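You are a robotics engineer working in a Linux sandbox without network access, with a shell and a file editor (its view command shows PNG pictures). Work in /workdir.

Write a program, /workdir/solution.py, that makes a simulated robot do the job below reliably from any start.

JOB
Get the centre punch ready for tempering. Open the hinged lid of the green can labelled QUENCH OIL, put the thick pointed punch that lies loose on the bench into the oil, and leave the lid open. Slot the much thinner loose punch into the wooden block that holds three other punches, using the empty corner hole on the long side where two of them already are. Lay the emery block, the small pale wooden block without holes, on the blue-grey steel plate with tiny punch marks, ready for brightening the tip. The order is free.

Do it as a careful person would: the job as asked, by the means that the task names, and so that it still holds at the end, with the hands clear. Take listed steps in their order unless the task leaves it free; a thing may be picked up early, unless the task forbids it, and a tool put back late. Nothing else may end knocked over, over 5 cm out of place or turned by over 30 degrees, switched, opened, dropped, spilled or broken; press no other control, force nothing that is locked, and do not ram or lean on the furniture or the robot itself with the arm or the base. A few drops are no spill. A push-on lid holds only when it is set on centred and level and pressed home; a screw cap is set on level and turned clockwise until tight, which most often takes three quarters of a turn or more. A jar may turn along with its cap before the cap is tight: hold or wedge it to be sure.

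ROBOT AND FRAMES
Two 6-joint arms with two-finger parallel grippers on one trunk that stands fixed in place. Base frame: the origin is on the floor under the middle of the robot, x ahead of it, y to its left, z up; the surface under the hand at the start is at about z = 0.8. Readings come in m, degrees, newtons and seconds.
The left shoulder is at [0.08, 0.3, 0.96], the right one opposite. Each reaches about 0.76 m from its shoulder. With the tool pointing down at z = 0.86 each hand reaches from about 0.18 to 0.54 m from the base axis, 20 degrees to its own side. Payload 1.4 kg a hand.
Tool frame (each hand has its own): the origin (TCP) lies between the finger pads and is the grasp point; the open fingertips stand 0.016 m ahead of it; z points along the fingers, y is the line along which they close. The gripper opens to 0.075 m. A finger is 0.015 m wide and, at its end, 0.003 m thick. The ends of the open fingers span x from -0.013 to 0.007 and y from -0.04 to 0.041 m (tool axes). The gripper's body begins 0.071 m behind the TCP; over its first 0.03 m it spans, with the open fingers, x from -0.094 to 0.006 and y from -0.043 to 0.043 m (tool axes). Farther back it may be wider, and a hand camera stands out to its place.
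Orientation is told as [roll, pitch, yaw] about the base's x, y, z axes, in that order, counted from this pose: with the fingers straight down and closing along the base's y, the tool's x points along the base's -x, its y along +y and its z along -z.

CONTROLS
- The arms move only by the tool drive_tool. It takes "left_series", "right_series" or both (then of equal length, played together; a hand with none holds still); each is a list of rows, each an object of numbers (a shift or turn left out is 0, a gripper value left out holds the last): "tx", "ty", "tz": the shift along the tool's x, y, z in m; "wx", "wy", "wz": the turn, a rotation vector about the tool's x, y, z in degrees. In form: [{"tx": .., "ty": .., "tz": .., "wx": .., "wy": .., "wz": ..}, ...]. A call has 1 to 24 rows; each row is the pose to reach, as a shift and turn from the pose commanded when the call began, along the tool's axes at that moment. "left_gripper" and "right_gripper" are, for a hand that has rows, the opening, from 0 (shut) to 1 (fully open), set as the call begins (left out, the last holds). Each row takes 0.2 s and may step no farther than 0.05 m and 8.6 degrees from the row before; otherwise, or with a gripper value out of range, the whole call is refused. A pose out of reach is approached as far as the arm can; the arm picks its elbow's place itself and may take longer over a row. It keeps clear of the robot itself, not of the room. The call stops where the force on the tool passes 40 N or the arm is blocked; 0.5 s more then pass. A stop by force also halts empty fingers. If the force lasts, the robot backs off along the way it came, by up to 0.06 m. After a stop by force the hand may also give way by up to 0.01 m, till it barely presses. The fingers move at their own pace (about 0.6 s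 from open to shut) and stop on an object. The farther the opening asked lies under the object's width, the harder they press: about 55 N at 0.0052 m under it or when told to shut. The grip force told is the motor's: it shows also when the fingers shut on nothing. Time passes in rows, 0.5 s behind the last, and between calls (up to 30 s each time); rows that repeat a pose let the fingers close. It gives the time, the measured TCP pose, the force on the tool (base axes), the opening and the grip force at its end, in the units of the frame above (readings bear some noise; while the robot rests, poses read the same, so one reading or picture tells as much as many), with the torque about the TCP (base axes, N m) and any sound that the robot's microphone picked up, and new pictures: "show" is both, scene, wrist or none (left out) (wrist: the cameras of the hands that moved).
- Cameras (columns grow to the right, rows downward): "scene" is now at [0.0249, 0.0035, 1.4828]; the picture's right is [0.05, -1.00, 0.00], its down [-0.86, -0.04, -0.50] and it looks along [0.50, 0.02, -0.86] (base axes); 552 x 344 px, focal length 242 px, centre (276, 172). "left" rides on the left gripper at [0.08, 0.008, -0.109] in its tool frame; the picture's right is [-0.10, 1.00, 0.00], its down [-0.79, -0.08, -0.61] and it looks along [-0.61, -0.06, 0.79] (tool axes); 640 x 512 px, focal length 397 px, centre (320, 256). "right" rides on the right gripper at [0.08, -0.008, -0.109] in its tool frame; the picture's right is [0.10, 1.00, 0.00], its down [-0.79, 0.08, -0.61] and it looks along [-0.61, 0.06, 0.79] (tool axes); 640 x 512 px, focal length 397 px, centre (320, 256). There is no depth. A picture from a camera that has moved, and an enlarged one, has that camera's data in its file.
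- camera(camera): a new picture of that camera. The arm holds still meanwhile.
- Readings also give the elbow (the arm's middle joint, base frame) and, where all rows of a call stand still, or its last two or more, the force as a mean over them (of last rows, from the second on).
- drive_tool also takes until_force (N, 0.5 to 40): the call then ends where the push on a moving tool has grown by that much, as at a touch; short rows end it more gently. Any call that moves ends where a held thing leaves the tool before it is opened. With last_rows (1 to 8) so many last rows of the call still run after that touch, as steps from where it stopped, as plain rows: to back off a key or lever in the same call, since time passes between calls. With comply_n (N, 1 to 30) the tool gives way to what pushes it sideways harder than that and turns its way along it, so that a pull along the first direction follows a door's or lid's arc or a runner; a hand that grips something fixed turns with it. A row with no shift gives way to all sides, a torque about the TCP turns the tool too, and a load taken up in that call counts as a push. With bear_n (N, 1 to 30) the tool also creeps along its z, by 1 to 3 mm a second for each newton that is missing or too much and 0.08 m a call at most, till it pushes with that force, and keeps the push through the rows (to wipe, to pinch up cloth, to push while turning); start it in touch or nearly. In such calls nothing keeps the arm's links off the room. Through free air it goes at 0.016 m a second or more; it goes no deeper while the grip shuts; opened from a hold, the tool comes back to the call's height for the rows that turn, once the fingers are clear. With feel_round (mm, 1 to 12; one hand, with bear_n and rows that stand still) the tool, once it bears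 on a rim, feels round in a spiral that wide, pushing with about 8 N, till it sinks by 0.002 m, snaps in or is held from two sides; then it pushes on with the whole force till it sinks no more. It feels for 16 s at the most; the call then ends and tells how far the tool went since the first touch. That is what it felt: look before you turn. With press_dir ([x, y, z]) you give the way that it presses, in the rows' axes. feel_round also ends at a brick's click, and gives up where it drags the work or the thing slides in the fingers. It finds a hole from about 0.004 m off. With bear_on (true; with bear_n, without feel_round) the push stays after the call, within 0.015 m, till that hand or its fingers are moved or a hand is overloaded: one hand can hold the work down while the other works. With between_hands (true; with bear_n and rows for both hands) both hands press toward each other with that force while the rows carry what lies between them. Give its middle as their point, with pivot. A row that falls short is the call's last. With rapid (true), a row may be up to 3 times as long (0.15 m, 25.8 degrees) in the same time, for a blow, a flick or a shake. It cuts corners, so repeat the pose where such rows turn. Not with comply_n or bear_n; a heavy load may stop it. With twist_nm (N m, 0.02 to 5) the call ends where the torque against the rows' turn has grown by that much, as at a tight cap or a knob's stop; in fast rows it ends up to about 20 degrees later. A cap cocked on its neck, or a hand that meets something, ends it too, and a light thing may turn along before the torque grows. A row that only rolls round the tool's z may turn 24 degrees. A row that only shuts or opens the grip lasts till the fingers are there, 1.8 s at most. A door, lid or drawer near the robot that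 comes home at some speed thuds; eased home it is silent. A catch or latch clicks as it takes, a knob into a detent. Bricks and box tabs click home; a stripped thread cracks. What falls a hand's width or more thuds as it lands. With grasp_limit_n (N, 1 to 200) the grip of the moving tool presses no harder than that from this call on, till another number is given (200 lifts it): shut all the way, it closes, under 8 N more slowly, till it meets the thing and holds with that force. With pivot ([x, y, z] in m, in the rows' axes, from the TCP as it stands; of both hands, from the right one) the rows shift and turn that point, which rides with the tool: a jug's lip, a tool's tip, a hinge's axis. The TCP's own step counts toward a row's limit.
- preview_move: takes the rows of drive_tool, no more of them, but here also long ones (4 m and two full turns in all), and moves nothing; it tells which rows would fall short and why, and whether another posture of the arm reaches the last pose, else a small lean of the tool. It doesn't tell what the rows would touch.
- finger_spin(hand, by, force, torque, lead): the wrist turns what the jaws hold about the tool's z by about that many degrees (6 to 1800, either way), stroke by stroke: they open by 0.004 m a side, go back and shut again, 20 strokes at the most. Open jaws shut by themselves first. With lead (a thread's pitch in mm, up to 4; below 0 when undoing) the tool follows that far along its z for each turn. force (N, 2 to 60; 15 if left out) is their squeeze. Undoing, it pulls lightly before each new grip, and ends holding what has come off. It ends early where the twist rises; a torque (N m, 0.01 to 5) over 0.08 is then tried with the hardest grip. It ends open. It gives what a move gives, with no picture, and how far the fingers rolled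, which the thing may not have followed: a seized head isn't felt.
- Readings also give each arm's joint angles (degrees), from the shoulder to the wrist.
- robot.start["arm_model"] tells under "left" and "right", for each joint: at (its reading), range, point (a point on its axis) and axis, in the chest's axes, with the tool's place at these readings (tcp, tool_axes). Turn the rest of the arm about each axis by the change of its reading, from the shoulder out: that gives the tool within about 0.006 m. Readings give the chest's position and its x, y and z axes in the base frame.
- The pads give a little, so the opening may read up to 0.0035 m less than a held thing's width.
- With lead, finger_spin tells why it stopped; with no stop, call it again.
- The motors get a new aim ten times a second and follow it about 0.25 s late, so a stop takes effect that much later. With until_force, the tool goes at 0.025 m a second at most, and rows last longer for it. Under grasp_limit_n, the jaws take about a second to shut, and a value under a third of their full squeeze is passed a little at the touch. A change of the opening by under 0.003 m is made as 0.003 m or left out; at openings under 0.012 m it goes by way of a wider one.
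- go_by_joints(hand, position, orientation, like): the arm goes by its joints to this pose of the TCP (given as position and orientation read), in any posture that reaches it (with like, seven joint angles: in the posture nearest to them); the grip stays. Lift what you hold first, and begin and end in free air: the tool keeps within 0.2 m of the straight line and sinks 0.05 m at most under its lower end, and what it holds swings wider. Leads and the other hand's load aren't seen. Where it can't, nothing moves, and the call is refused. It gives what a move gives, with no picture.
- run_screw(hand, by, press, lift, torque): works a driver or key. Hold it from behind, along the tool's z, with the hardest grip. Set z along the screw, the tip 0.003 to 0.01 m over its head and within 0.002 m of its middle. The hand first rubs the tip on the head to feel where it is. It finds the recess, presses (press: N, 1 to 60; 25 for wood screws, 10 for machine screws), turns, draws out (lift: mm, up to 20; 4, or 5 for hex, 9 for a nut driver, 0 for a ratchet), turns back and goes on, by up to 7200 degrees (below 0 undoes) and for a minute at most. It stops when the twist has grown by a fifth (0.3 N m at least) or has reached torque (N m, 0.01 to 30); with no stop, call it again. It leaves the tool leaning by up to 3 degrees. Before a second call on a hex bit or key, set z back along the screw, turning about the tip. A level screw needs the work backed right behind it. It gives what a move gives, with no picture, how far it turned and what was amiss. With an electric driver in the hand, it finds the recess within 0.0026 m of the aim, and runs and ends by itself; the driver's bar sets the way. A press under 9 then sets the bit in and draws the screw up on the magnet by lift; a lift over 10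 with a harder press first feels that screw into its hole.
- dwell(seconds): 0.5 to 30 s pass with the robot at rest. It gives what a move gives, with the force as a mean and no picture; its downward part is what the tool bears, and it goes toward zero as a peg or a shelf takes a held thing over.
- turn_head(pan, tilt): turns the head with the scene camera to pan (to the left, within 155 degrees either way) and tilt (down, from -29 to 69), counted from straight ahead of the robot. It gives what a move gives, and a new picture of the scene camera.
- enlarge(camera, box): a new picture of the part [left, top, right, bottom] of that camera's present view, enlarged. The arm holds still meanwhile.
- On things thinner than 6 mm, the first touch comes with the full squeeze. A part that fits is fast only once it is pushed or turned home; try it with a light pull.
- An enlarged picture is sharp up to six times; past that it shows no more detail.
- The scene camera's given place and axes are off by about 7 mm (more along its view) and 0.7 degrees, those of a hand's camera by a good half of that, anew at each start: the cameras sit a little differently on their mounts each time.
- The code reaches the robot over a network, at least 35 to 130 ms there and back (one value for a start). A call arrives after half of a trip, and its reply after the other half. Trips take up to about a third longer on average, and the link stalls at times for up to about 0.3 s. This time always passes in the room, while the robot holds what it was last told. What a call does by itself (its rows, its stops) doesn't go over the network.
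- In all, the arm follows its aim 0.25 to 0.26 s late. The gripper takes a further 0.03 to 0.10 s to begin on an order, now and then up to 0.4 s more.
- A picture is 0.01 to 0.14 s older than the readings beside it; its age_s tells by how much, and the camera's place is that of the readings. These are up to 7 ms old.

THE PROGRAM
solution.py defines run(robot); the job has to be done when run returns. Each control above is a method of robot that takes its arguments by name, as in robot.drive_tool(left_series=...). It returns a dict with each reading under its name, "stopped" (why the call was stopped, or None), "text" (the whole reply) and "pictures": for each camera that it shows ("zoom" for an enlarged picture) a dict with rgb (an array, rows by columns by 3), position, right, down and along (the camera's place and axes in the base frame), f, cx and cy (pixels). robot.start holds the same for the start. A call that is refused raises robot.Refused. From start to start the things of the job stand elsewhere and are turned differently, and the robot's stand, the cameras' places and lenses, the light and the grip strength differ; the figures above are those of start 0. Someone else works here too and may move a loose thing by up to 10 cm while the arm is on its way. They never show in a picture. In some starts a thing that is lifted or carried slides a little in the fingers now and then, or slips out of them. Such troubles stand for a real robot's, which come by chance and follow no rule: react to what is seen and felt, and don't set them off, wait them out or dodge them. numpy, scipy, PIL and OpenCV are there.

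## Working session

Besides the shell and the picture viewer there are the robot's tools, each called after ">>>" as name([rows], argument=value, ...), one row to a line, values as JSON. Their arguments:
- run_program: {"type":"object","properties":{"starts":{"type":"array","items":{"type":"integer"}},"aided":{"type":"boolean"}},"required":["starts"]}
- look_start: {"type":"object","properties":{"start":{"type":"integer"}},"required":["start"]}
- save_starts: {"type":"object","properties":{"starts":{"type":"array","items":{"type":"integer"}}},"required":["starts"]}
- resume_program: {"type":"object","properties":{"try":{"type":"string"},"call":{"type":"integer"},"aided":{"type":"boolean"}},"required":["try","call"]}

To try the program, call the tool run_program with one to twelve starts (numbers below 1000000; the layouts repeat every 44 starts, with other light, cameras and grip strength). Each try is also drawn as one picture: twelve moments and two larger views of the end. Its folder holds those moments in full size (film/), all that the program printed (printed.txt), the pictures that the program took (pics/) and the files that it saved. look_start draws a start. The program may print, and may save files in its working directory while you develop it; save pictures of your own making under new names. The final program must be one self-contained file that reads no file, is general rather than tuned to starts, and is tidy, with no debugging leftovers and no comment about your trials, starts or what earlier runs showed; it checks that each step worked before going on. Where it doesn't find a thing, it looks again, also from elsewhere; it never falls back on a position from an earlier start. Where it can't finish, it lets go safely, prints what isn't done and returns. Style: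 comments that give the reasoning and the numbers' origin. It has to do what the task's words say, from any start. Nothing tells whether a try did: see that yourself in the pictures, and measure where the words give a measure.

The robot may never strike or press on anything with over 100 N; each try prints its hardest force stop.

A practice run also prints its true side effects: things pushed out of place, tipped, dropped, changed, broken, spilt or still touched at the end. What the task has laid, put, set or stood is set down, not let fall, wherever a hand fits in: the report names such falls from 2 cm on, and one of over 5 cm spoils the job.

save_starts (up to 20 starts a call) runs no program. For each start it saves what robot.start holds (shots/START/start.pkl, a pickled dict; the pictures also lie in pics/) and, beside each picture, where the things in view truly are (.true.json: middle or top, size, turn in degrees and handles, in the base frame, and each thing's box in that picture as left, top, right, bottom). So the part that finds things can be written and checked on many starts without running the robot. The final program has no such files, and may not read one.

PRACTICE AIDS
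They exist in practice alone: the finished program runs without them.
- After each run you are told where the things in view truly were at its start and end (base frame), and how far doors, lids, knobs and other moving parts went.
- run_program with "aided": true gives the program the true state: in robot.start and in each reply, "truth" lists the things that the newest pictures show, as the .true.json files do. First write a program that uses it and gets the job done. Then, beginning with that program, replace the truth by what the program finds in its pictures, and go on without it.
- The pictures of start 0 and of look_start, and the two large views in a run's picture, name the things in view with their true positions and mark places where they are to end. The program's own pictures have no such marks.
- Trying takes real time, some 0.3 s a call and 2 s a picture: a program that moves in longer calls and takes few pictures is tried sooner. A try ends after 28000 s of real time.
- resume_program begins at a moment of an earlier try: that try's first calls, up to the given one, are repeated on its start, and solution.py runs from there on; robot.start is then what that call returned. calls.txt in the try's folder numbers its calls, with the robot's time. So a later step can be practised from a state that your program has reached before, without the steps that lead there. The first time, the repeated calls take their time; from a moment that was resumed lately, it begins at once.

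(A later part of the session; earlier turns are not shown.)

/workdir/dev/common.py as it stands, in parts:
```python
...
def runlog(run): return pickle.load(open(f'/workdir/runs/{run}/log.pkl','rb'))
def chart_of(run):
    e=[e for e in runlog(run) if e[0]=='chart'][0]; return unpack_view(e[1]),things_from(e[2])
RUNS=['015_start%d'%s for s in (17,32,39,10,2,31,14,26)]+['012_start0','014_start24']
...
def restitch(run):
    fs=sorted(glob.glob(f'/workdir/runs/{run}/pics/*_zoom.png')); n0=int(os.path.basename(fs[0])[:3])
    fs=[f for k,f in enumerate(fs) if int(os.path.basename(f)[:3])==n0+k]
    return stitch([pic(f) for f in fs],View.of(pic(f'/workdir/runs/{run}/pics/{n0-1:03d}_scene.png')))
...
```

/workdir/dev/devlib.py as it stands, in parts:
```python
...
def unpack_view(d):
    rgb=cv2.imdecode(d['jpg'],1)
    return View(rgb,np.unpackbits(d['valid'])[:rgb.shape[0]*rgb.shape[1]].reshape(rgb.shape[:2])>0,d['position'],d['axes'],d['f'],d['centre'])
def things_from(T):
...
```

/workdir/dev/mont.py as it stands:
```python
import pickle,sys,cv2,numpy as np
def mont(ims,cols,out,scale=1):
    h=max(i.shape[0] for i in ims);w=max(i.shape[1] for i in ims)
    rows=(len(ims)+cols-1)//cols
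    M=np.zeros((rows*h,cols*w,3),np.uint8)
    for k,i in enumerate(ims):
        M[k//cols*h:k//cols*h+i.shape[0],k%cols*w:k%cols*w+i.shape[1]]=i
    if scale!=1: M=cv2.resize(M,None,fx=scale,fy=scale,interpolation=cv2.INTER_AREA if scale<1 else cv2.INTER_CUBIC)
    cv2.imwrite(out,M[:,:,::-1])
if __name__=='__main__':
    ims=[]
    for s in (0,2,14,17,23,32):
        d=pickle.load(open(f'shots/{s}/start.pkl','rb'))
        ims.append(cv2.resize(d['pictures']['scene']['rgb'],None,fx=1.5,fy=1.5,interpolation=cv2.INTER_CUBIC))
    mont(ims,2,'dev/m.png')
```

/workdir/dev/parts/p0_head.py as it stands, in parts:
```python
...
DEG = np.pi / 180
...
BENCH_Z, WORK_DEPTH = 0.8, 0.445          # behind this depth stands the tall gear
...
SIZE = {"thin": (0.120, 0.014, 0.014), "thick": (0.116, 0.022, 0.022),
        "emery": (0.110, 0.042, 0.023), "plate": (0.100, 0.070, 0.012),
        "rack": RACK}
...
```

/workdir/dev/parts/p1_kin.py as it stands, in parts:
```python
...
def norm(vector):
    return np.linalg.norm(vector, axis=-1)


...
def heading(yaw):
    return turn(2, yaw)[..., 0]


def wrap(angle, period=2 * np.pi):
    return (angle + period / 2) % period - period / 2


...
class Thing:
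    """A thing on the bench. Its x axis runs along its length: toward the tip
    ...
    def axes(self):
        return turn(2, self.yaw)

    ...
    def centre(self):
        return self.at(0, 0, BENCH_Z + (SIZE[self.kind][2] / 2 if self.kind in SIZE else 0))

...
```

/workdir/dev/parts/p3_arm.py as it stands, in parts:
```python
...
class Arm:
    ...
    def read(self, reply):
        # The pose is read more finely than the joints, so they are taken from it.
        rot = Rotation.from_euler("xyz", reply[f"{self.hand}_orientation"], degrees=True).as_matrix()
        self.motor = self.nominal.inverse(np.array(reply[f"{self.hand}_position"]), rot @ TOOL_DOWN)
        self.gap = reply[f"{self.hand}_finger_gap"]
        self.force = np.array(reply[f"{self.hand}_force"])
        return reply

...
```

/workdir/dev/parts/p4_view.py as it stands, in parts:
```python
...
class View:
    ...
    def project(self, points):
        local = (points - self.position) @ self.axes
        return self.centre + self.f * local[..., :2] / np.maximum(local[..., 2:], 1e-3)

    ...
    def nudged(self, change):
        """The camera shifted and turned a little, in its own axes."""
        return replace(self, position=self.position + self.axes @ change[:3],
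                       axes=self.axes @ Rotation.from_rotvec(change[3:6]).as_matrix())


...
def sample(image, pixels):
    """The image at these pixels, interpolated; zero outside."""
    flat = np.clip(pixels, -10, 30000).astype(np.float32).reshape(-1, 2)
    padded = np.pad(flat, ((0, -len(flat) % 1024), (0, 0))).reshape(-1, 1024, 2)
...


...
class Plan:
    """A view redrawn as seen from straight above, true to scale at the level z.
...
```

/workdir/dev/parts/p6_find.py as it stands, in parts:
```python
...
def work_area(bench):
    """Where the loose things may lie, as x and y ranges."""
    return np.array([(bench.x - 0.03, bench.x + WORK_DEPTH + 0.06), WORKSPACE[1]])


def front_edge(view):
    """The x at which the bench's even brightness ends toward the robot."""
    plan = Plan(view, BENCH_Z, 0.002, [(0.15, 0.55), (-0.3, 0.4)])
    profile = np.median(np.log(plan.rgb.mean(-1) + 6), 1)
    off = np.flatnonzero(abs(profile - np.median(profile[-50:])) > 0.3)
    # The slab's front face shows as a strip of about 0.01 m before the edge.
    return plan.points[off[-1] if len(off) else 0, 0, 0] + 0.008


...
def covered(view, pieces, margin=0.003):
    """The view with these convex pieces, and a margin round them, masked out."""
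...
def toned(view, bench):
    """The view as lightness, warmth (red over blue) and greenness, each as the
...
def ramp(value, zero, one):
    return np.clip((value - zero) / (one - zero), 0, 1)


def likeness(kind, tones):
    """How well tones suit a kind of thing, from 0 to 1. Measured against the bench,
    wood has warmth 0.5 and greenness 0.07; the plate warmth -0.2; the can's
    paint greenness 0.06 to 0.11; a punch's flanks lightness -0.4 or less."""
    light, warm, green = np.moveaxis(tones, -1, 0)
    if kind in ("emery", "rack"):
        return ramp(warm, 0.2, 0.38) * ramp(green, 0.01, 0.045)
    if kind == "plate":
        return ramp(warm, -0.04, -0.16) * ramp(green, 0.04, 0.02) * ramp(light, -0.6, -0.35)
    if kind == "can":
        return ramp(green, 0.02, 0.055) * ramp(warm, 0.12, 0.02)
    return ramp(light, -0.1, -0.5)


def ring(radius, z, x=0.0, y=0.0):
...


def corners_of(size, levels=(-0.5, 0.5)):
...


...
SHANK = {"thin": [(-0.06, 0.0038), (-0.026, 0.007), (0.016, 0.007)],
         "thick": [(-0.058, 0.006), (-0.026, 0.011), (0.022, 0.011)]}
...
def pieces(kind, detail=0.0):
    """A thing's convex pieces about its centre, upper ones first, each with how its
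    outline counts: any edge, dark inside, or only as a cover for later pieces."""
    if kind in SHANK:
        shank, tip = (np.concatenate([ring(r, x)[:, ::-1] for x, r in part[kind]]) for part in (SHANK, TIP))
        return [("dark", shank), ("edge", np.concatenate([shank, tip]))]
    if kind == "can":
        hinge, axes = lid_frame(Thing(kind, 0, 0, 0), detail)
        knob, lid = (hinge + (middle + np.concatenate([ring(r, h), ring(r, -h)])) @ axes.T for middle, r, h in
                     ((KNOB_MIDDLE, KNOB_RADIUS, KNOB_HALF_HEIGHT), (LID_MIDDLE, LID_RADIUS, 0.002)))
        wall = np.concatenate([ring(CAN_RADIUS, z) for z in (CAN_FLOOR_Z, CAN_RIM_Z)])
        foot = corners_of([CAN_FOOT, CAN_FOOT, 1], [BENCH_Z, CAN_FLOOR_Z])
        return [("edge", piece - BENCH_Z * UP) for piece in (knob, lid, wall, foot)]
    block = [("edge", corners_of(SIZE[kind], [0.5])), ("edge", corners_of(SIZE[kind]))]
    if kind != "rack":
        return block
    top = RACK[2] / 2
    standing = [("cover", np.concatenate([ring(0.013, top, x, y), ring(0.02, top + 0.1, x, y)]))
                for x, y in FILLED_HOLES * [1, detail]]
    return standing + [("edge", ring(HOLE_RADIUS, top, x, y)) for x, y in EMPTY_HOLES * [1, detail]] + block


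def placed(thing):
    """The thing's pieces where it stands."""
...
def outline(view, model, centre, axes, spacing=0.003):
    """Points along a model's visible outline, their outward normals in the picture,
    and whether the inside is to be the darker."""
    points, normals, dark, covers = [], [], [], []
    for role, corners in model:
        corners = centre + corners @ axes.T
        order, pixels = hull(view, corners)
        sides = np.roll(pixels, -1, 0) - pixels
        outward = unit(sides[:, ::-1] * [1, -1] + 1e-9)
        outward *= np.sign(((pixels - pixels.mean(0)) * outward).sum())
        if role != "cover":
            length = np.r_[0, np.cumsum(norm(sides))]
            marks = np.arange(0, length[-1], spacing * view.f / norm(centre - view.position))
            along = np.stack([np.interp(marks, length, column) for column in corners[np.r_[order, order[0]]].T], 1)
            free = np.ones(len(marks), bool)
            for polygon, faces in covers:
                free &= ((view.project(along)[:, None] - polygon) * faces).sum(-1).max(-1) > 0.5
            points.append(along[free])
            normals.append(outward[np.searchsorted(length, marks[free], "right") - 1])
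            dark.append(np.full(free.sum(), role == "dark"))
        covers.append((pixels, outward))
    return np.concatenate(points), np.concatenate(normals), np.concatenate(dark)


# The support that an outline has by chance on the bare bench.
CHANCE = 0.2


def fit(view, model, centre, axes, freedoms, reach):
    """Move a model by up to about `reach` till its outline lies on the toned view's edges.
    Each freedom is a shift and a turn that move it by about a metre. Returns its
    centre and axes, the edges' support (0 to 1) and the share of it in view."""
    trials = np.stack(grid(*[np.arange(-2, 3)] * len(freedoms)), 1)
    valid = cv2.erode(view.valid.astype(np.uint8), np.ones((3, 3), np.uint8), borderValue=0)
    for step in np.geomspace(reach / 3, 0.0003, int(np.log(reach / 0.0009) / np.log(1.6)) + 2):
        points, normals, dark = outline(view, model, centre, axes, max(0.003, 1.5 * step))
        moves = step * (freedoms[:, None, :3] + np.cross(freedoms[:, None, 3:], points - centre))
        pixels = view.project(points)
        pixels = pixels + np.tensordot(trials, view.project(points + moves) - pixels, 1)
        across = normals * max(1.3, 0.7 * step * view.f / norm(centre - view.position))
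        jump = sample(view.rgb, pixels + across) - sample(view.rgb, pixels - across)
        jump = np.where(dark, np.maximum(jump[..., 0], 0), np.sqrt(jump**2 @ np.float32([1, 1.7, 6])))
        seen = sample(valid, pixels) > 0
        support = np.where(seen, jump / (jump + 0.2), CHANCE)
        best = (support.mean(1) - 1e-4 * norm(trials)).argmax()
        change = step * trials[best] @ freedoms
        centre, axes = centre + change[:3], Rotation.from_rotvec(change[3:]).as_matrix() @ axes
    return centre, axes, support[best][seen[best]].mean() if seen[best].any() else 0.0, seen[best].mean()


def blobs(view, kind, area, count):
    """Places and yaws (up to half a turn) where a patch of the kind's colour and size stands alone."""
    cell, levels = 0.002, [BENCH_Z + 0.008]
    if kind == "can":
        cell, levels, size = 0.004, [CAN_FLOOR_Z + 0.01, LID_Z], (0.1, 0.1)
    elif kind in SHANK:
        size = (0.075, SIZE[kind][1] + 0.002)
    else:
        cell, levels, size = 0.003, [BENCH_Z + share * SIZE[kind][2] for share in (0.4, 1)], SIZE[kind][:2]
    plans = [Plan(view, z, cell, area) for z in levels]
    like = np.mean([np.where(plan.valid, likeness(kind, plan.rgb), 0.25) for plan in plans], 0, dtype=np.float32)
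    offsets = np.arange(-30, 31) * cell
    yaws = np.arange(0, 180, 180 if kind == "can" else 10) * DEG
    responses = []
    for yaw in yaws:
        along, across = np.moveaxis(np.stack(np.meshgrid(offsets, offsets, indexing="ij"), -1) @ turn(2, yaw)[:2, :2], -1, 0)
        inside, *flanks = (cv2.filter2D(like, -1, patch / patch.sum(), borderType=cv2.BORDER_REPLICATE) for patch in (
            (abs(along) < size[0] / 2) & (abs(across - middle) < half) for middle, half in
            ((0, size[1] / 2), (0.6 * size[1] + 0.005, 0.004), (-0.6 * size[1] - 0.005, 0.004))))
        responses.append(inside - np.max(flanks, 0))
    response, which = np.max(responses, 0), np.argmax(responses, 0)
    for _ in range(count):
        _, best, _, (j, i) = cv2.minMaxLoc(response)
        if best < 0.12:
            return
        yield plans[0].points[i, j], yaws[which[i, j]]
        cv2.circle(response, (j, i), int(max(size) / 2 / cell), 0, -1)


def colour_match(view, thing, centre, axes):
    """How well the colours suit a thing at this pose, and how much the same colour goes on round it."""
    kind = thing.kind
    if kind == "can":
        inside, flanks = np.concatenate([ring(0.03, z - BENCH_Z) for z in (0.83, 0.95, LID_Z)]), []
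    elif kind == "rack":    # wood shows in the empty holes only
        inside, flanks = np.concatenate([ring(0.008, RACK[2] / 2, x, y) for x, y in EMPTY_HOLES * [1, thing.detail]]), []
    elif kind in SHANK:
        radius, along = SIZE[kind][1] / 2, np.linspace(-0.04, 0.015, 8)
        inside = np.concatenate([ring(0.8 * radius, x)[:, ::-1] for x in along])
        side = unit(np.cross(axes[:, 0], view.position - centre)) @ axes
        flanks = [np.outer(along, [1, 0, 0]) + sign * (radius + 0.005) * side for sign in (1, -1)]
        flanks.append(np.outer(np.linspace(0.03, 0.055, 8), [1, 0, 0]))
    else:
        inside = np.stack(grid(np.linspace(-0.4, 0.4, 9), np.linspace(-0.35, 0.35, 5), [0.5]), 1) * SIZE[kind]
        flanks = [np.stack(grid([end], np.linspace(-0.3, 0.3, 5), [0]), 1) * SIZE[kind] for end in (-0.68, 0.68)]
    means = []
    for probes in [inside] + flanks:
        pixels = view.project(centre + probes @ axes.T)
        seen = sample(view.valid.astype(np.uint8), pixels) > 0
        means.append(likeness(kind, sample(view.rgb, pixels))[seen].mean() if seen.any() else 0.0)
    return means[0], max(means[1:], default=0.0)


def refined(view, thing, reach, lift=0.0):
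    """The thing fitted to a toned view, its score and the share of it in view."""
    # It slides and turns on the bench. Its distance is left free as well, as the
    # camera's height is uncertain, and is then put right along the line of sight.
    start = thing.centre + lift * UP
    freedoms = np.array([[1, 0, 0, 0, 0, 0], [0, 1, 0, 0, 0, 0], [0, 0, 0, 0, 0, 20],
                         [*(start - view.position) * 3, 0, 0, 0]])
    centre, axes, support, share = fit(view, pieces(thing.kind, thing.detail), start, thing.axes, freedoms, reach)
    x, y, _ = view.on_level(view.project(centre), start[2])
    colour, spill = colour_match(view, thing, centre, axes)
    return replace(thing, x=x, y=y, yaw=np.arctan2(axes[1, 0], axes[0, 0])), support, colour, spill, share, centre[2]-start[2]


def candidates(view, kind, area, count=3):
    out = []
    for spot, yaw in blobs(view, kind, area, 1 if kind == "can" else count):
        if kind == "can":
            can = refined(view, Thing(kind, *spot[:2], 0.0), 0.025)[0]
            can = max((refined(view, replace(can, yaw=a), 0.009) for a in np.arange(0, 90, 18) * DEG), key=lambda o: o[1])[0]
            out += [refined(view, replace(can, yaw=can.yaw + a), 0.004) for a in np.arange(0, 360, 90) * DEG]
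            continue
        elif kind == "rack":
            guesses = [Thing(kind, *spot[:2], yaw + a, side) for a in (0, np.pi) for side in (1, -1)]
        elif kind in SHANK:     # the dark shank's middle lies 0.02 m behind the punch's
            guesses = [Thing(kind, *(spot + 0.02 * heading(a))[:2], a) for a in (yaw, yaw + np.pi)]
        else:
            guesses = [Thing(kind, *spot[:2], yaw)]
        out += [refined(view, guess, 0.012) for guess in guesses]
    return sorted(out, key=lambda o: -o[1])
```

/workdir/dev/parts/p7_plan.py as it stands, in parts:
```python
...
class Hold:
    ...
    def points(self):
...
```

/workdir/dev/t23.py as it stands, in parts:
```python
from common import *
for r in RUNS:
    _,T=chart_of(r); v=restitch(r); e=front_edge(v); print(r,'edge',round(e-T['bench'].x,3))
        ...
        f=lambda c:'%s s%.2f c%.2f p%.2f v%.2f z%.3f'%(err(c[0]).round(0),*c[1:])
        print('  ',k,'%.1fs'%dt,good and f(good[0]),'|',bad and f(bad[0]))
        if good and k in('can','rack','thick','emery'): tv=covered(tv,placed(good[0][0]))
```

View /workdir/dev/m.png

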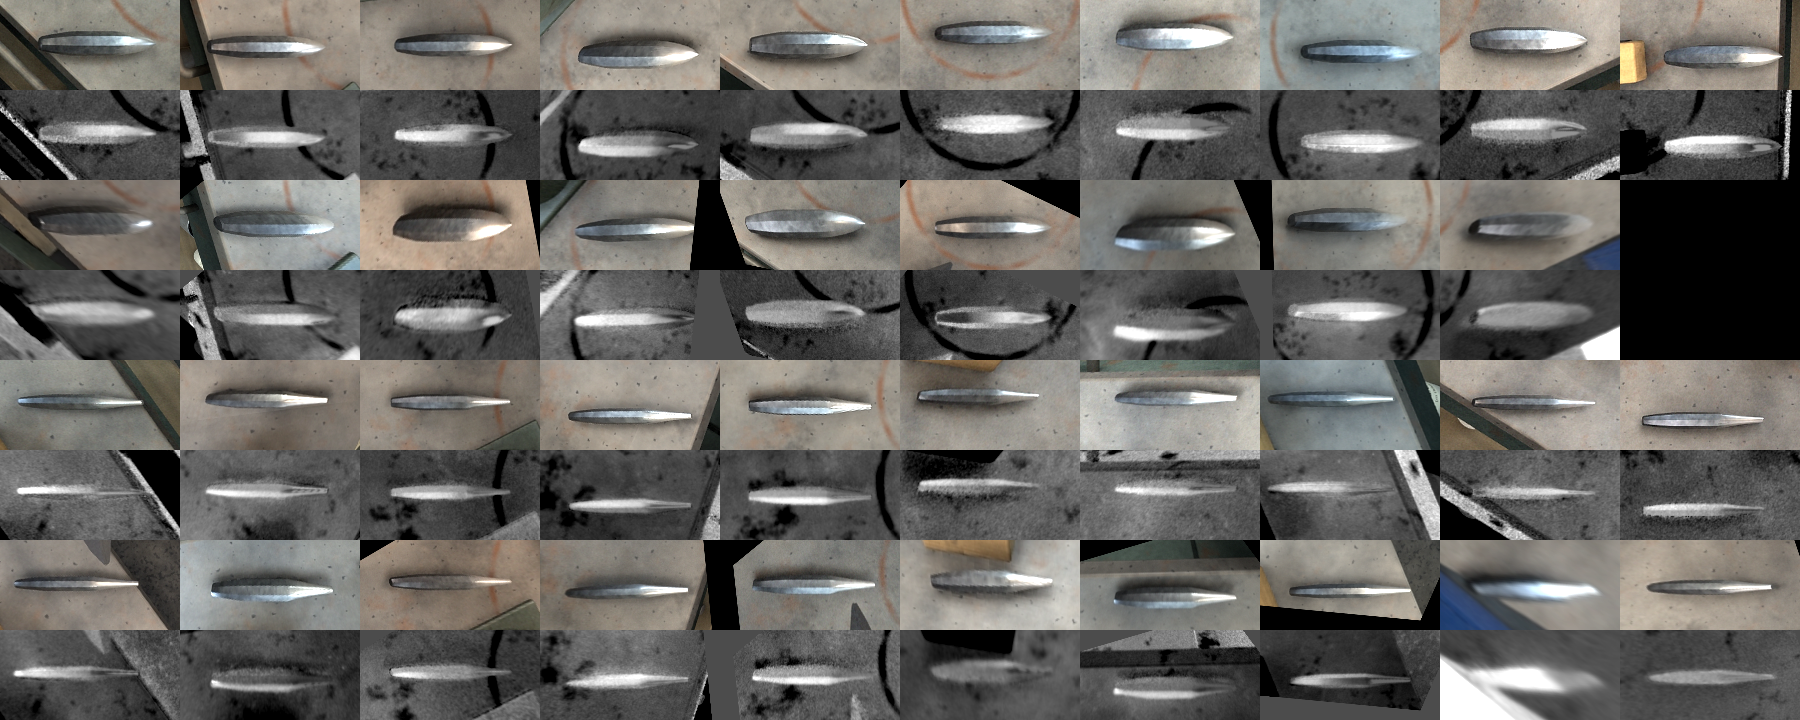

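```bash
cd /workdir/dev; python3 - <<'E'
p='parts/p6_find.py'; s=open(p).read()
s=s.replace("a punch's flanks lightness -0.4 or less.","the punches' steel warmth -0.1 to -0.25.")
s=s.replace("    return ramp(light, -0.1, -0.5)\n","    return ramp(warm, 0.04, -0.22) * ramp(green, 0.06, 0.03)\n")
s=s.replace('''        return [("dark", shank), ("edge", np.concatenate([shank, tip]))]''','''        return [("steel", np.concatenate([shank, tip]))]''')
s=s.replace('role == "dark"','role == "steel"').replace("any edge, dark inside, or","any edge, an edge with the bluer side inside, or").replace("and whether the inside is to be the darker","and whether the inside is to be the bluer")
s=s.replace("points, normals, dark, covers","points, normals, steel, covers").replace("dark.append","steel.append").replace("np.concatenate(dark)","np.concatenate(steel)").replace("points, normals, dark = outline","points, normals, steel = outline")
s=s.replace("jump = np.where(dark, np.maximum(jump[..., 0], 0), np.sqrt(jump**2 @ np.float32([1, 1.7, 6])))",
"jump = np.where(steel, np.maximum(KW * jump[..., 1] + KL * abs(jump[..., 0]), 0), np.sqrt(jump**2 @ np.float32([1, 1.7, 6])))")
s=s.replace("CHANCE = 0.2\n","CHANCE = 0.2\nKW,KL=3,0.5\n")
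s=s.replace("for share in (0.4, 1)]","for share in (0.1, 1)]").replace("like = np.mean([np.where(plan.valid, likeness(kind, plan.rgb), 0.25) for plan in plans], 0, dtype=np.float32)","like = np.min([np.where(plan.valid, likeness(kind, plan.rgb), 0.25) for plan in plans], 0).astype(np.float32)")
s=s.replace("size = (0.075, SIZE[kind][1] + 0.002)","size = (0.095, SIZE[kind][1])")
s=s.replace("# the dark shank's middle lies 0.02 m behind the punch's","# the stout part's middle lies 0.008 m behind the punch's").replace("spot + 0.02 * heading(a)","spot + 0.008 * heading(a)")
s=s.replace("        flanks.append(np.outer(np.linspace(0.03, 0.055, 8), [1, 0, 0]))\n","")
s=s.replace('''    return means[0], max(means[1:], default=0.0)
''','''    return means[0], max(means[1:], default=0.0)


def tip_brightness(view, kind, centre, axes):
    """By how much a punch's tip end is lighter than its head end; the tips are polished."""
    probes = np.concatenate([ring(0.3 * SIZE[kind][1], x)[:, ::-1] for x in np.arange(0.026, 0.053, 0.004)])
    tip, head = (sample(view.rgb, view.project(centre + sign * probes @ axes.T))[:, 0].mean() for sign in (1, -1))
    return tip - head
''')
s=s.replace("spill, share, centre[2]-start[2]","spill, share, centre[2]-start[2], tip_brightness(view,thing.kind,centre,axes) if thing.kind in SHANK else 0")
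s=s.replace('''    block = [("edge", corners_of(SIZE[kind], [0.5])), ("edge", corners_of(SIZE[kind]))]''','''    size = np.array(SIZE[kind]) - (0 if kind == "plate" else 0.0015)    # the wooden blocks' edges are eased
    block = [("edge", corners_of(size, [0.5])), ("edge", corners_of(size))]''')
open(p,'w').write(s)
E
sed -i "s/z%.3f'/z%.3f t%.2f'/; s/^for r in RUNS:/KINDS=sys.argv[1:]\nfor r in RUNS:/; s/        print('  ',k,/        if k in KINDS: print('  ',k,/" t23.py; python3 t23.py rack thick thin
```

```text
015_start17 edge 0.014
   rack 0.7s [7. 9. 1.] s0.64 c1.00 p0.00 v1.00 z0.006 t0.00 | [7. 9. 0.] s0.64 c0.67 p0.00 v1.00 z0.006 t0.00
   thick 0.4s [ 7.  3. -0.] s0.60 c0.65 p0.15 v1.00 z-0.003 t0.81 | [  3.  -2. 180.] s0.56 c0.65 p0.10 v1.00 z-0.005 t-0.88
   thin 0.4s [] | [ 486. -790.  114.] s0.53 c0.54 p0.17 v1.00 z-0.014 t0.25
015_start32 edge 0.004
   rack 0.7s [-7.  2.  0.] s0.63 c1.00 p0.00 v0.90 z-0.000 t0.00 | [-7.  2.  0.] s0.63 c0.67 p0.00 v0.89 z0.000 t0.00
   thick 0.4s [-3.  0.  0.] s0.62 c0.64 p0.13 v1.00 z-0.006 t0.90 | [  -9.   -2. -180.] s0.58 c0.68 p0.13 v1.00 z-0.005 t-0.96
   thin 0.4s [-6.  5.  1.] s0.64 c0.77 p0.35 v1.00 z-0.034 t0.82 | [  -8.   16. -179.] s0.58 c0.72 p0.34 v1.00 z-0.045 t-0.88
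015_start39 edge 0.006
   rack 0.7s [-4. -4. -0.] s0.64 c1.00 p0.00 v1.00 z-0.009 t0.00 | [-4. -4. -0.] s0.63 c0.67 p0.00 v1.00 z-0.008 t0.00
   thick 0.4s [-4.  0. -0.] s0.62 c0.65 p0.15 v1.00 z-0.013 t0.94 | [  1.   0. 180.] s0.58 c0.54 p0.12 v1.00 z-0.019 t-1.03
   thin 0.4s [-4.  2. -1.] s0.69 c0.75 p0.07 v1.00 z-0.044 t0.31 | [ -6.   8. 180.] s0.63 c0.64 p0.07 v1.00 z-0.045 t-0.36
015_start10 edge 0.002
   rack 0.7s [-4. -9.  0.] s0.66 c1.00 p0.00 v1.00 z0.005 t0.00 | [-4. -9.  0.] s0.66 c0.67 p0.00 v1.00 z0.004 t0.00
   thick 0.4s [ -1. -11.  -0.] s0.64 c0.62 p0.11 v1.00 z-0.010 t0.93 | [  4.  -7. 179.] s0.61 c0.48 p0.06 v1.00 z-0.020 t-0.91
   thin 0.4s [ -2. -10.  -0.] s0.67 c0.72 p0.10 v1.00 z-0.026 t0.79 | [  4. -13. 179.] s0.63 c0.64 p0.16 v1.00 z-0.041 t-0.90
015_start2 edge 0.004
   rack 0.7s [-0.  3.  0.] s0.65 c1.00 p0.00 v1.00 z0.009 t0.00 | [-0.  3.  0.] s0.64 c0.67 p0.00 v1.00 z0.009 t0.00
   thick 0.4s [-1. -1. -1.] s0.64 c0.63 p0.06 v1.00 z0.004 t0.75 | [ -5.  -6. 179.] s0.59 c0.62 p0.05 v1.00 z-0.010 t-0.77
   thin 0.4s [-1.  4.  0.] s0.69 c0.75 p0.09 v1.00 z-0.024 t0.53 | [ -2.   9. 180.] s0.65 c0.69 p0.14 v1.00 z-0.045 t-0.56
015_start31 edge 0.014
   rack 0.7s [  5. -14.   0.] s0.64 c1.00 p0.00 v1.00 z-0.006 t0.00 | [  5. -14.   0.] s0.63 c0.67 p0.00 v1.00 z-0.006 t0.00
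   thick 0.4s [  6. -12.   0.] s0.61 c0.83 p0.24 v1.00 z-0.023 t0.78 | [ -1. -14. 180.] s0.59 c0.83 p0.29 v1.00 z-0.030 t-0.93
   thin 0.4s [  6. -15.  -0.] s0.62 c0.60 p0.05 v1.00 z-0.018 t0.61 | [   4.  -29. -180.] s0.58 c0.59 p0.11 v1.00 z-0.033 t-0.36
015_start14 edge 0.0
   rack 0.9s [-9. -8. -0.] s0.62 c0.99 p0.00 v1.00 z-0.005 t0.00 | [-9. -8.  0.] s0.61 c0.65 p0.00 v1.00 z-0.004 t0.00
   thick 0.4s [-6. -3.  0.] s0.60 c0.76 p0.13 v1.00 z-0.044 t0.92 | [ -10.    1. -180.] s0.58 c0.63 p0.07 v1.00 z-0.010 t-1.10
   thin 0.4s [] | [ 354. -848.  -92.] s0.52 c0.38 p0.07 v1.00 z-0.045 t-0.22
015_start26 edge 0.016
   rack 0.8s [17. 12.  0.] s0.63 c1.00 p0.00 v1.00 z0.011 t0.00 | [17. 12. -0.] s0.62 c0.67 p0.00 v1.00 z0.009 t0.00
   thick 0.4s [10.  7.  1.] s0.61 c0.82 p0.35 v1.00 z-0.012 t0.93 | [   3.    6. -179.] s0.59 c0.84 p0.31 v1.00 z-0.010 t-0.95
   thin 0.4s [16. 14.  0.] s0.46 c0.71 p0.32 v1.00 z-0.045 t0.78 | [ 464. -769.  -51.] s0.58 c0.69 p0.23 v1.00 z-0.023 t-0.06
012_start0 edge 0.012
   rack 0.8s [3. 1. 0.] s0.65 c0.99 p0.00 v1.00 z-0.001 t0.00 | [4. 1. 0.] s0.64 c0.66 p0.00 v1.00 z-0.000 t0.00
   thick 0.4s [ 7.  0. -0.] s0.63 c0.75 p0.19 v1.00 z-0.039 t0.98 | [ 10.  -5. 180.] s0.61 c0.72 p0.22 v1.00 z-0.044 t-1.10
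   thin 0.5s [ 2. -3.  1.] s0.59 c0.70 p0.29 v1.00 z-0.045 t0.73 | [  -4.  -13. -179.] s0.53 c0.72 p0.28 v1.00 z-0.042 t-0.57
014_start24 edge -0.008
   rack 0.9s [-15. -12.  -1.] s0.67 c0.99 p0.00 v1.00 z-0.004 t0.00 | [-15. -12.  -1.] s0.66 c0.66 p0.00 v1.00 z-0.003 t0.00
   thick 0.5s [-14. -11.  -1.] s0.67 c0.77 p0.17 v1.00 z-0.001 t0.75 | [ -7. -11. 180.] s0.64 c0.63 p0.12 v1.00 z0.010 t-0.87
   thin 0.5s [-13. -11.   0.] s0.68 c0.74 p0.18 v1.00 z-0.023 t0.19 | [ -12.  -22. -180.] s0.65 c0.73 p0.18 v1.00 z-0.045 t-0.31
```

```bash
cd /workdir/dev; python3 - <<'E'
p='parts/p6_find.py'; s=open(p).read()
s=s.replace("""    # The slab's front face shows as a strip of about 0.01 m before the edge.
    return plan.points[off[-1] if len(off) else 0, 0, 0] + 0.008""","""    return plan.points[off[-1] if len(off) else 0, 0, 0]""")
s=s.replace("(bench.x - 0.03, bench.x + WORK_DEPTH + 0.06)","(bench.x + 0.004, bench.x + WORK_DEPTH + 0.06)")
s=s.replace("borderType=cv2.BORDER_REPLICATE) for patch","borderType=cv2.BORDER_CONSTANT) for patch")
open(p,'w').write(s)
E
cat > t25.py <<'E'
from common import *
from multiprocessing import Pool
cv2.setNumThreads(1)
def one(r):
    L=runlog(r); _,T0=chart_of(r); v=restitch(r); e=front_edge(v); bench=Thing('bench',e,0,0); area=work_area(bench)
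    out=[]; tv=toned(v,bench); M={}
    for k in ('can','rack'):
        M[k]=max(candidates(tv,k,area),key=lambda c:c[1]+0.3*c[2])[0]; tv=covered(tv,placed(M[k]))
    views=[('head',v,T0)]+[('hand',unpack_view(e[4]).nudged(e[5][1]),things_from(e[6])) for e in L if e[0]=='sight' and e[5]]
    for n,(tag,v,T) in enumerate(views):
        tv=toned(covered(v,placed(M['can'])+placed(M['rack'])),bench)
        for k in ('emery','plate','thick','thin'):
            t=T[k]; per=np.pi if k in('emery','plate') else 2*np.pi
            px=v.project(np.concatenate(placed(t))); vis=(sample(tv.valid.astype(np.uint8),px)>0).mean()
            for c in candidates(tv,k,area,4):
                d=np.r_[(c[0].x-t.x)*1e3,(c[0].y-t.y)*1e3,wrap(c[0].yaw-t.yaw,per)/DEG]
                near=min(T,key=lambda j:norm(T[j].centre[:2]-c[0].centre[:2]) if j!='bench' else 9); 
                if norm(T[near].centre[:2]-c[0].centre[:2])>0.05: near='-'
                out.append(dict(r=r,n=n,tag=tag,k=k,d=d,near=near,f=c[1:],vis=vis,dist=norm(v.position-c[0].centre),xy=(c[0].x-bench.x,c[0].y-M['rack'].y)))
            out.append(dict(r=r,n=n,tag=tag,k=k,vis=vis,dist=norm(v.position-t.centre),near='truth'))
    return out
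if __name__=='__main__':
    with Pool(2) as p: R=sum(p.map(one,RUNS[:8]),[])
    pickle.dump(R,open('cands.pkl','wb'))
E
time python3 t25.py
cat > t26.py <<'E'
import pickle,numpy as np
np.set_printoptions(suppress=True,linewidth=200,precision=2)
R=pickle.load(open('cands.pkl','rb'))
for k in ('emery','plate','thick','thin'):
    C=[c for c in R if c['k']==k and c['near']!='truth' and c['f'][3]>0.6 and c['dist']<(1.2 if c['tag']=='head' else 0.55)]
    ok=lambda c:np.hypot(*c['d'][:2])<25 and abs(c['d'][2])<6
    G={}
    for c in C:
        if ok(c) and (c['r'],c['n']) not in G: G[c['r'],c['n']]=c
    T=[c for c in R if c['k']==k and c['near']=='truth' and c['vis']>0.9 and c['dist']<(1.2 if c['tag']=='head' else 0.5)]
    print(k,'visible',len(T),'found',sum((c['r'],c['n']) in G for c in T),'head missed',[c['r'] for c in T if c['tag']=='head' and (c['r'],c['n']) not in G])
    F=np.array([c['f'] for c in G.values()])
    for p in (0,5,25,50,95): print('   true',p,np.percentile(F,p,axis=0))
    B=sorted([c for c in C if c['near']!=k],key=lambda c:-(c['f'][0]+0.3*(c['f'][1]-c['f'][2])))
    for c in B[:7]: print('   false',c['r'][4:],c['n'],c['near'],np.array(c['xy']),np.array(c['f']),round(c['dist'],2))
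E
python3 t26.py
```

```text
emery visible 43 found 43 head missed []
   true 0 [ 0.43  0.88  0.    0.64 -0.01  0.  ]
   true 5 [ 0.58  0.99  0.    0.71 -0.01  0.  ]
   true 25 [ 0.62  1.    0.    0.92 -0.    0.  ]
   true 50 [ 0.64  1.    0.    1.   -0.    0.  ]
   true 95 [0.72 1.   0.65 1.   0.   0.  ]
   false start39 3 - [0.44 0.02] [ 0.57  0.59  0.    0.61 -0.01  0.  ] 0.55
   false start17 0 - [0.43 0.04] [0.53 0.81 0.41 0.93 0.01 0.  ] 1.07
   false start39 0 - [0.37 0.35] [0.4  0.78 0.   1.   0.01 0.  ] 1.07
   false start39 1 - [0.42 0.06] [ 0.52  0.7   0.35  0.76 -0.01  0.  ] 0.49
   false start31 0 - [0.39 0.33] [ 0.4   0.76  0.    1.   -0.02  0.  ] 1.16
   false start2 0 - [0.4  0.35] [0.39 0.76 0.   1.   0.01 0.  ] 1.17
   false start39 4 - [0.42 0.07] [ 0.45  0.56  0.    0.64 -0.01  0.  ] 0.5
plate visible 18 found 18 head missed []
   true 0 [ 0.26  0.57  0.    0.6  -0.01  0.  ]
   true 5 [ 0.42  0.79  0.    0.63 -0.01  0.  ]
   true 25 [ 0.57  0.95  0.    0.73 -0.    0.  ]
   true 50 [ 0.59  1.    0.    0.92 -0.    0.  ]
   true 95 [0.67 1.   0.64 1.   0.   0.  ]
   false start17 1 - [ 0.41 -0.25] [ 0.32  0.55  0.    0.99 -0.01  0.  ] 0.55
   false start2 22 - [ 0.23 -0.44] [0.34 0.42 0.   1.   0.   0.  ] 0.44
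   false start26 6 - [ 0.08 -0.07] [0.42 0.02 0.   0.68 0.01 0.  ] 0.34
   false start39 9 - [0.47 0.19] [0.44 0.22 0.3  0.75 0.01 0.  ] 0.53
   false start31 13 - [ 0.32 -0.47] [ 0.32  0.32  0.    1.   -0.    0.  ] 0.55
   false start32 4 - [ 0.33 -0.21] [ 0.22  0.46  0.    0.65 -0.    0.  ] 0.33
   false start14 20 - [ 0.38 -0.48] [ 0.31  0.26  0.16  0.83 -0.    0.  ] 0.49
thick visible 46 found 43 head missed []
   true 0 [ 0.4   0.33  0.    0.62 -0.04 -0.33]
   true 5 [ 0.47  0.39  0.05  0.67 -0.02  0.16]
   true 25 [ 0.56  0.57  0.11  0.88 -0.01  0.6 ]
   true 50 [ 0.6   0.64  0.17  1.   -0.01  0.73]
   true 95 [0.7  0.81 0.47 1.   0.   1.1 ]
   false start26 16 - [ 0.46 -0.71] [ 0.66  0.32  0.1   0.92 -0.01 -0.22] 0.54
   false start26 16 - [ 0.46 -0.72] [ 0.65  0.33  0.12  0.92 -0.01  0.21] 0.54
   false start26 0 - [ 0.47 -0.74] [ 0.6   0.43  0.07  1.   -0.04  0.2 ] 1.16
   false start17 15 - [ 0.47 -0.75] [ 0.61  0.35  0.05  1.   -0.02  0.26] 0.45
   false start31 15 - [ 0.47 -0.71] [ 0.64  0.2   0.07  0.91 -0.01  0.08] 0.49
   false start17 15 - [ 0.46 -0.74] [ 0.58  0.33  0.02  1.   -0.02  0.13] 0.44
   false start26 0 - [ 0.47 -0.72] [ 0.55  0.42  0.01  1.   -0.04 -0.  ] 1.15
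thin visible 35 found 30 head missed ['015_start17', '015_start14']
   true 0 [ 0.46  0.36  0.    0.64 -0.04  0.2 ]
   true 5 [ 0.55  0.42  0.    0.72 -0.03  0.32]
   true 25 [ 0.62  0.5   0.04  0.9  -0.02  0.6 ]
   true 50 [ 0.64  0.62  0.13  1.   -0.01  0.75]
   true 95 [ 0.71  0.79  0.36  1.   -0.    1.06]
   false start31 9 - [ 0.41 -0.06] [ 0.66  0.79  0.13  0.61 -0.01 -0.21] 0.48
   false start2 17 thick [ 0.05 -0.33] [ 0.63  0.93  0.35  0.63 -0.01  0.12] 0.33
   false start31 5 thick [ 0.16 -0.28] [ 0.66  0.98  0.5   0.69 -0.01  0.37] 0.41
   false start2 17 thick [ 0.05 -0.33] [ 0.65  0.87  0.35  0.62  0.   -0.14] 0.34
   false start31 2 thick [ 0.17 -0.29] [ 0.59  0.95  0.32  1.   -0.    0.45] 0.38
   false start14 13 thick [ 0.11 -0.31] [ 0.62  0.9   0.38  1.   -0.01  0.03] 0.37
   false start2 17 thick [ 0.05 -0.34] [ 0.61  0.95  0.42  0.71 -0.01 -0.73] 0.33
real	3m4.393s
user	5m54.826s
sys	0m0.578s
```

```bash
cd /workdir/dev; cat > t24.py <<'E'
from common import *
ims=[]
for r in ('015_start17','015_start14'):
    _,T=chart_of(r); v=restitch(r); e=front_edge(v); bench=Thing('bench',e,0,0); tv=toned(v,bench); area=work_area(bench)
    for k in ('can','rack'):
        tv=covered(tv,placed(max(candidates(tv,k,area),key=lambda c:c[1]+0.3*c[2])[0]))
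    p=Plan(tv,0.808,0.002,area); like=np.where(p.valid,likeness('thin',p.rgb),0.25)
    im=np.repeat((like*255).astype(np.uint8)[...,None],3,2)
    print(T['thin'],[(s[:2].round(3),round(y/DEG)) for s,y in blobs(tv,'thin',area,8)])
    print([(c[0],np.array(c[1:])) for c in candidates(tv,'thin',area,4)])
    ims.append(im[::-1,::-1])
mont(ims,1,'m.png',1.6)
E
python3 t24.py
```

```text
Thing(kind='thin', x=0.324, y=0.416, yaw=-2.5132741228718345, detail=0.0) [(array([0.326, 0.07 ]), 50), (array([ 0.726, -0.472]), 0), (array([ 0.74 , -0.406]), 0), (array([ 0.68 , -0.468]), 170), (array([0.356, 0.106]), 50), (array([0.344, 0.438]), 40), (array([ 0.786, -0.408]), 170), (array([0.292, 0.038]), 40)]
[(Thing(kind='thin', x=np.float64(0.32303846884421633), y=np.float64(0.0613920169140368), yaw=np.float64(-2.336713582271144), detail=0.0), array([ 0.527,  0.752,  0.525,  1.   ,  0.003, -0.823])), (Thing(kind='thin', x=np.float64(0.3271526905917021), y=np.float64(0.06679956451068231), yaw=np.float64(0.8366217763638167), detail=0.0), array([ 0.517,  0.718,  0.64 ,  1.   , -0.045,  0.932])), (Thing(kind='thin', x=np.float64(0.7352844395376277), y=np.float64(-0.4019779224614847), yaw=np.float64(-0.02313511633418057), detail=0.0), array([ 0.455,  0.714,  0.377,  1.   ,  0.004, -0.187])), (Thing(kind='thin', x=np.float64(0.7347512305275914), y=np.float64(-0.40052604687837523), yaw=np.float64(3.0576354718354932), detail=0.0), array([ 0.451,  0.642,  0.259,  1.   , -0.019, -0.143])), (Thing(kind='thin', x=np.float64(0.7162388300168645), y=np.float64(-0.47126267733297234), yaw=np.float64(3.097322230738485), detail=0.0), array([ 0.438,  0.545,  0.08 ,  1.   ,  0.024, -0.028])), (Thing(kind='thin', x=np.float64(0.7269321149461632), y=np.float64(-0.4715338381642141), yaw=np.float64(-0.012214445321484704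), detail=0.0), array([0.416, 0.546, 0.06 , 1.   , 0.006, 0.007])), (Thing(kind='thin', x=np.float64(0.6898282514924738), y=np.float64(-0.46954128043146204), yaw=np.float64(3.079501746929805), detail=0.0), array([ 0.399,  0.565,  0.181,  1.   ,  0.02 , -0.046])), (Thing(kind='thin', x=np.float64(0.7032708769417961), y=np.float64(-0.4700008881871266), yaw=np.float64(-0.03888671628715639), detail=0.0), array([0.391, 0.614, 0.265, 1.   , 0.023, 0.097]))]
Thing(kind='thin', x=0.347, y=0.488, yaw=-1.5533430342749532, detail=0.0) [(array([0.412, 0.25 ]), 100), (array([ 0.752, -0.326]), 0), (array([ 0.718, -0.36 ]), 0), (array([ 0.78 , -0.262]), 0), (array([0.404, 0.296]), 100), (array([ 0.734, -0.264]), 10), (array([0.34 , 0.496]), 90), (array([ 0.698, -0.318]), 160)]
[(Thing(kind='thin', x=np.float64(0.7009661767876323), y=np.float64(-0.35976583700412307), yaw=np.float64(3.1220829201956835), detail=0.0), array([ 0.518,  0.381,  0.076,  1.   , -0.045, -0.217])), (Thing(kind='thin', x=np.float64(0.7722898262971319), y=np.float64(-0.2581871891492492), yaw=np.float64(-0.0449689190791412), detail=0.0), array([ 0.481,  0.62 ,  0.271,  1.   , -0.034, -0.071])), (Thing(kind='thin', x=np.float64(0.7222812456129246), y=np.float64(-0.3602901498726852), yaw=np.float64(0.0), detail=0.0), array([ 0.48 ,  0.375,  0.076,  1.   , -0.023, -0.187])), (Thing(kind='thin', x=np.float64(0.7703519959197036), y=np.float64(-0.2582364756394011), yaw=np.float64(3.087488427993524), detail=0.0), array([ 0.476,  0.6  ,  0.197,  1.   , -0.043,  0.028])), (Thing(kind='thin', x=np.float64(0.4106108145786648), y=np.float64(0.2559749978933238), yaw=np.float64(1.7740783273188887), detail=0.0), array([ 0.454,  0.709,  0.138,  1.   ,  0.045, -1.064])), (Thing(kind='thin', x=np.float64(0.41612905109201165), y=np.float64(0.23934862737704699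), yaw=np.float64(-1.4283193791252877), detail=0.0), array([ 0.425,  0.793,  0.447,  1.   , -0.011,  0.688])), (Thing(kind='thin', x=np.float64(0.7540579903306396), y=np.float64(-0.3264801261387749), yaw=np.float64(-0.009239341930449469), detail=0.0), array([0.396, 0.554, 0.088, 1.   , 0.026, 0.004])), (Thing(kind='thin', x=np.float64(0.7417180576060259), y=np.float64(-0.3288273926222545), yaw=np.float64(3.1220829201956835), detail=0.0), array([ 0.391,  0.57 ,  0.075,  1.   , -0.044, -0.021]))]
```

View /workdir/dev/m.png

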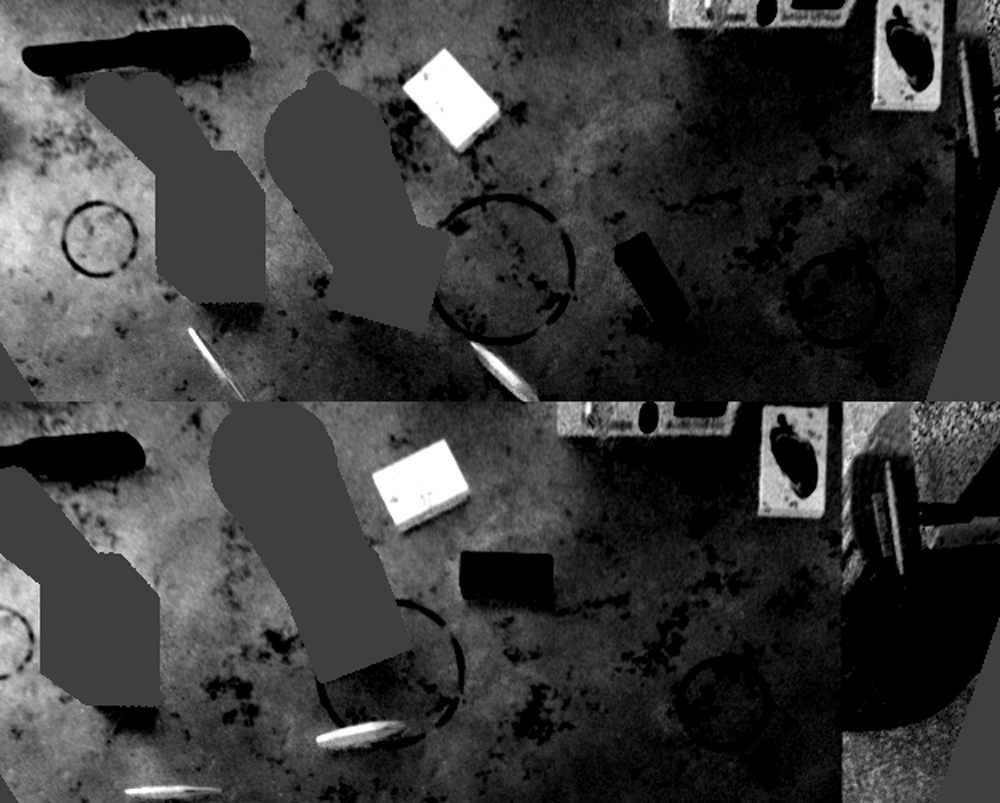

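```bash
cd /workdir/dev; cat > t24.py <<'E'
from common import *
S=[e for e in runlog('014_start24') if e[0]=='sight'][20:]
print([(e[1],e[3],e[5] and e[5][0]) for e in S])
mont([unpack_view(e[4]).rgb for e in S],3,'m.png',0.9)
E
python3 t24.py
```

```text
[('right', 0.0409, 142), ('left', 0.0449, 119), ('left', 0.0132, 116), ('left', 0.0132, None), ('right', 0.0519, 188), ('right', 0.0216, 256), ('right', 0.0216, None)]
```

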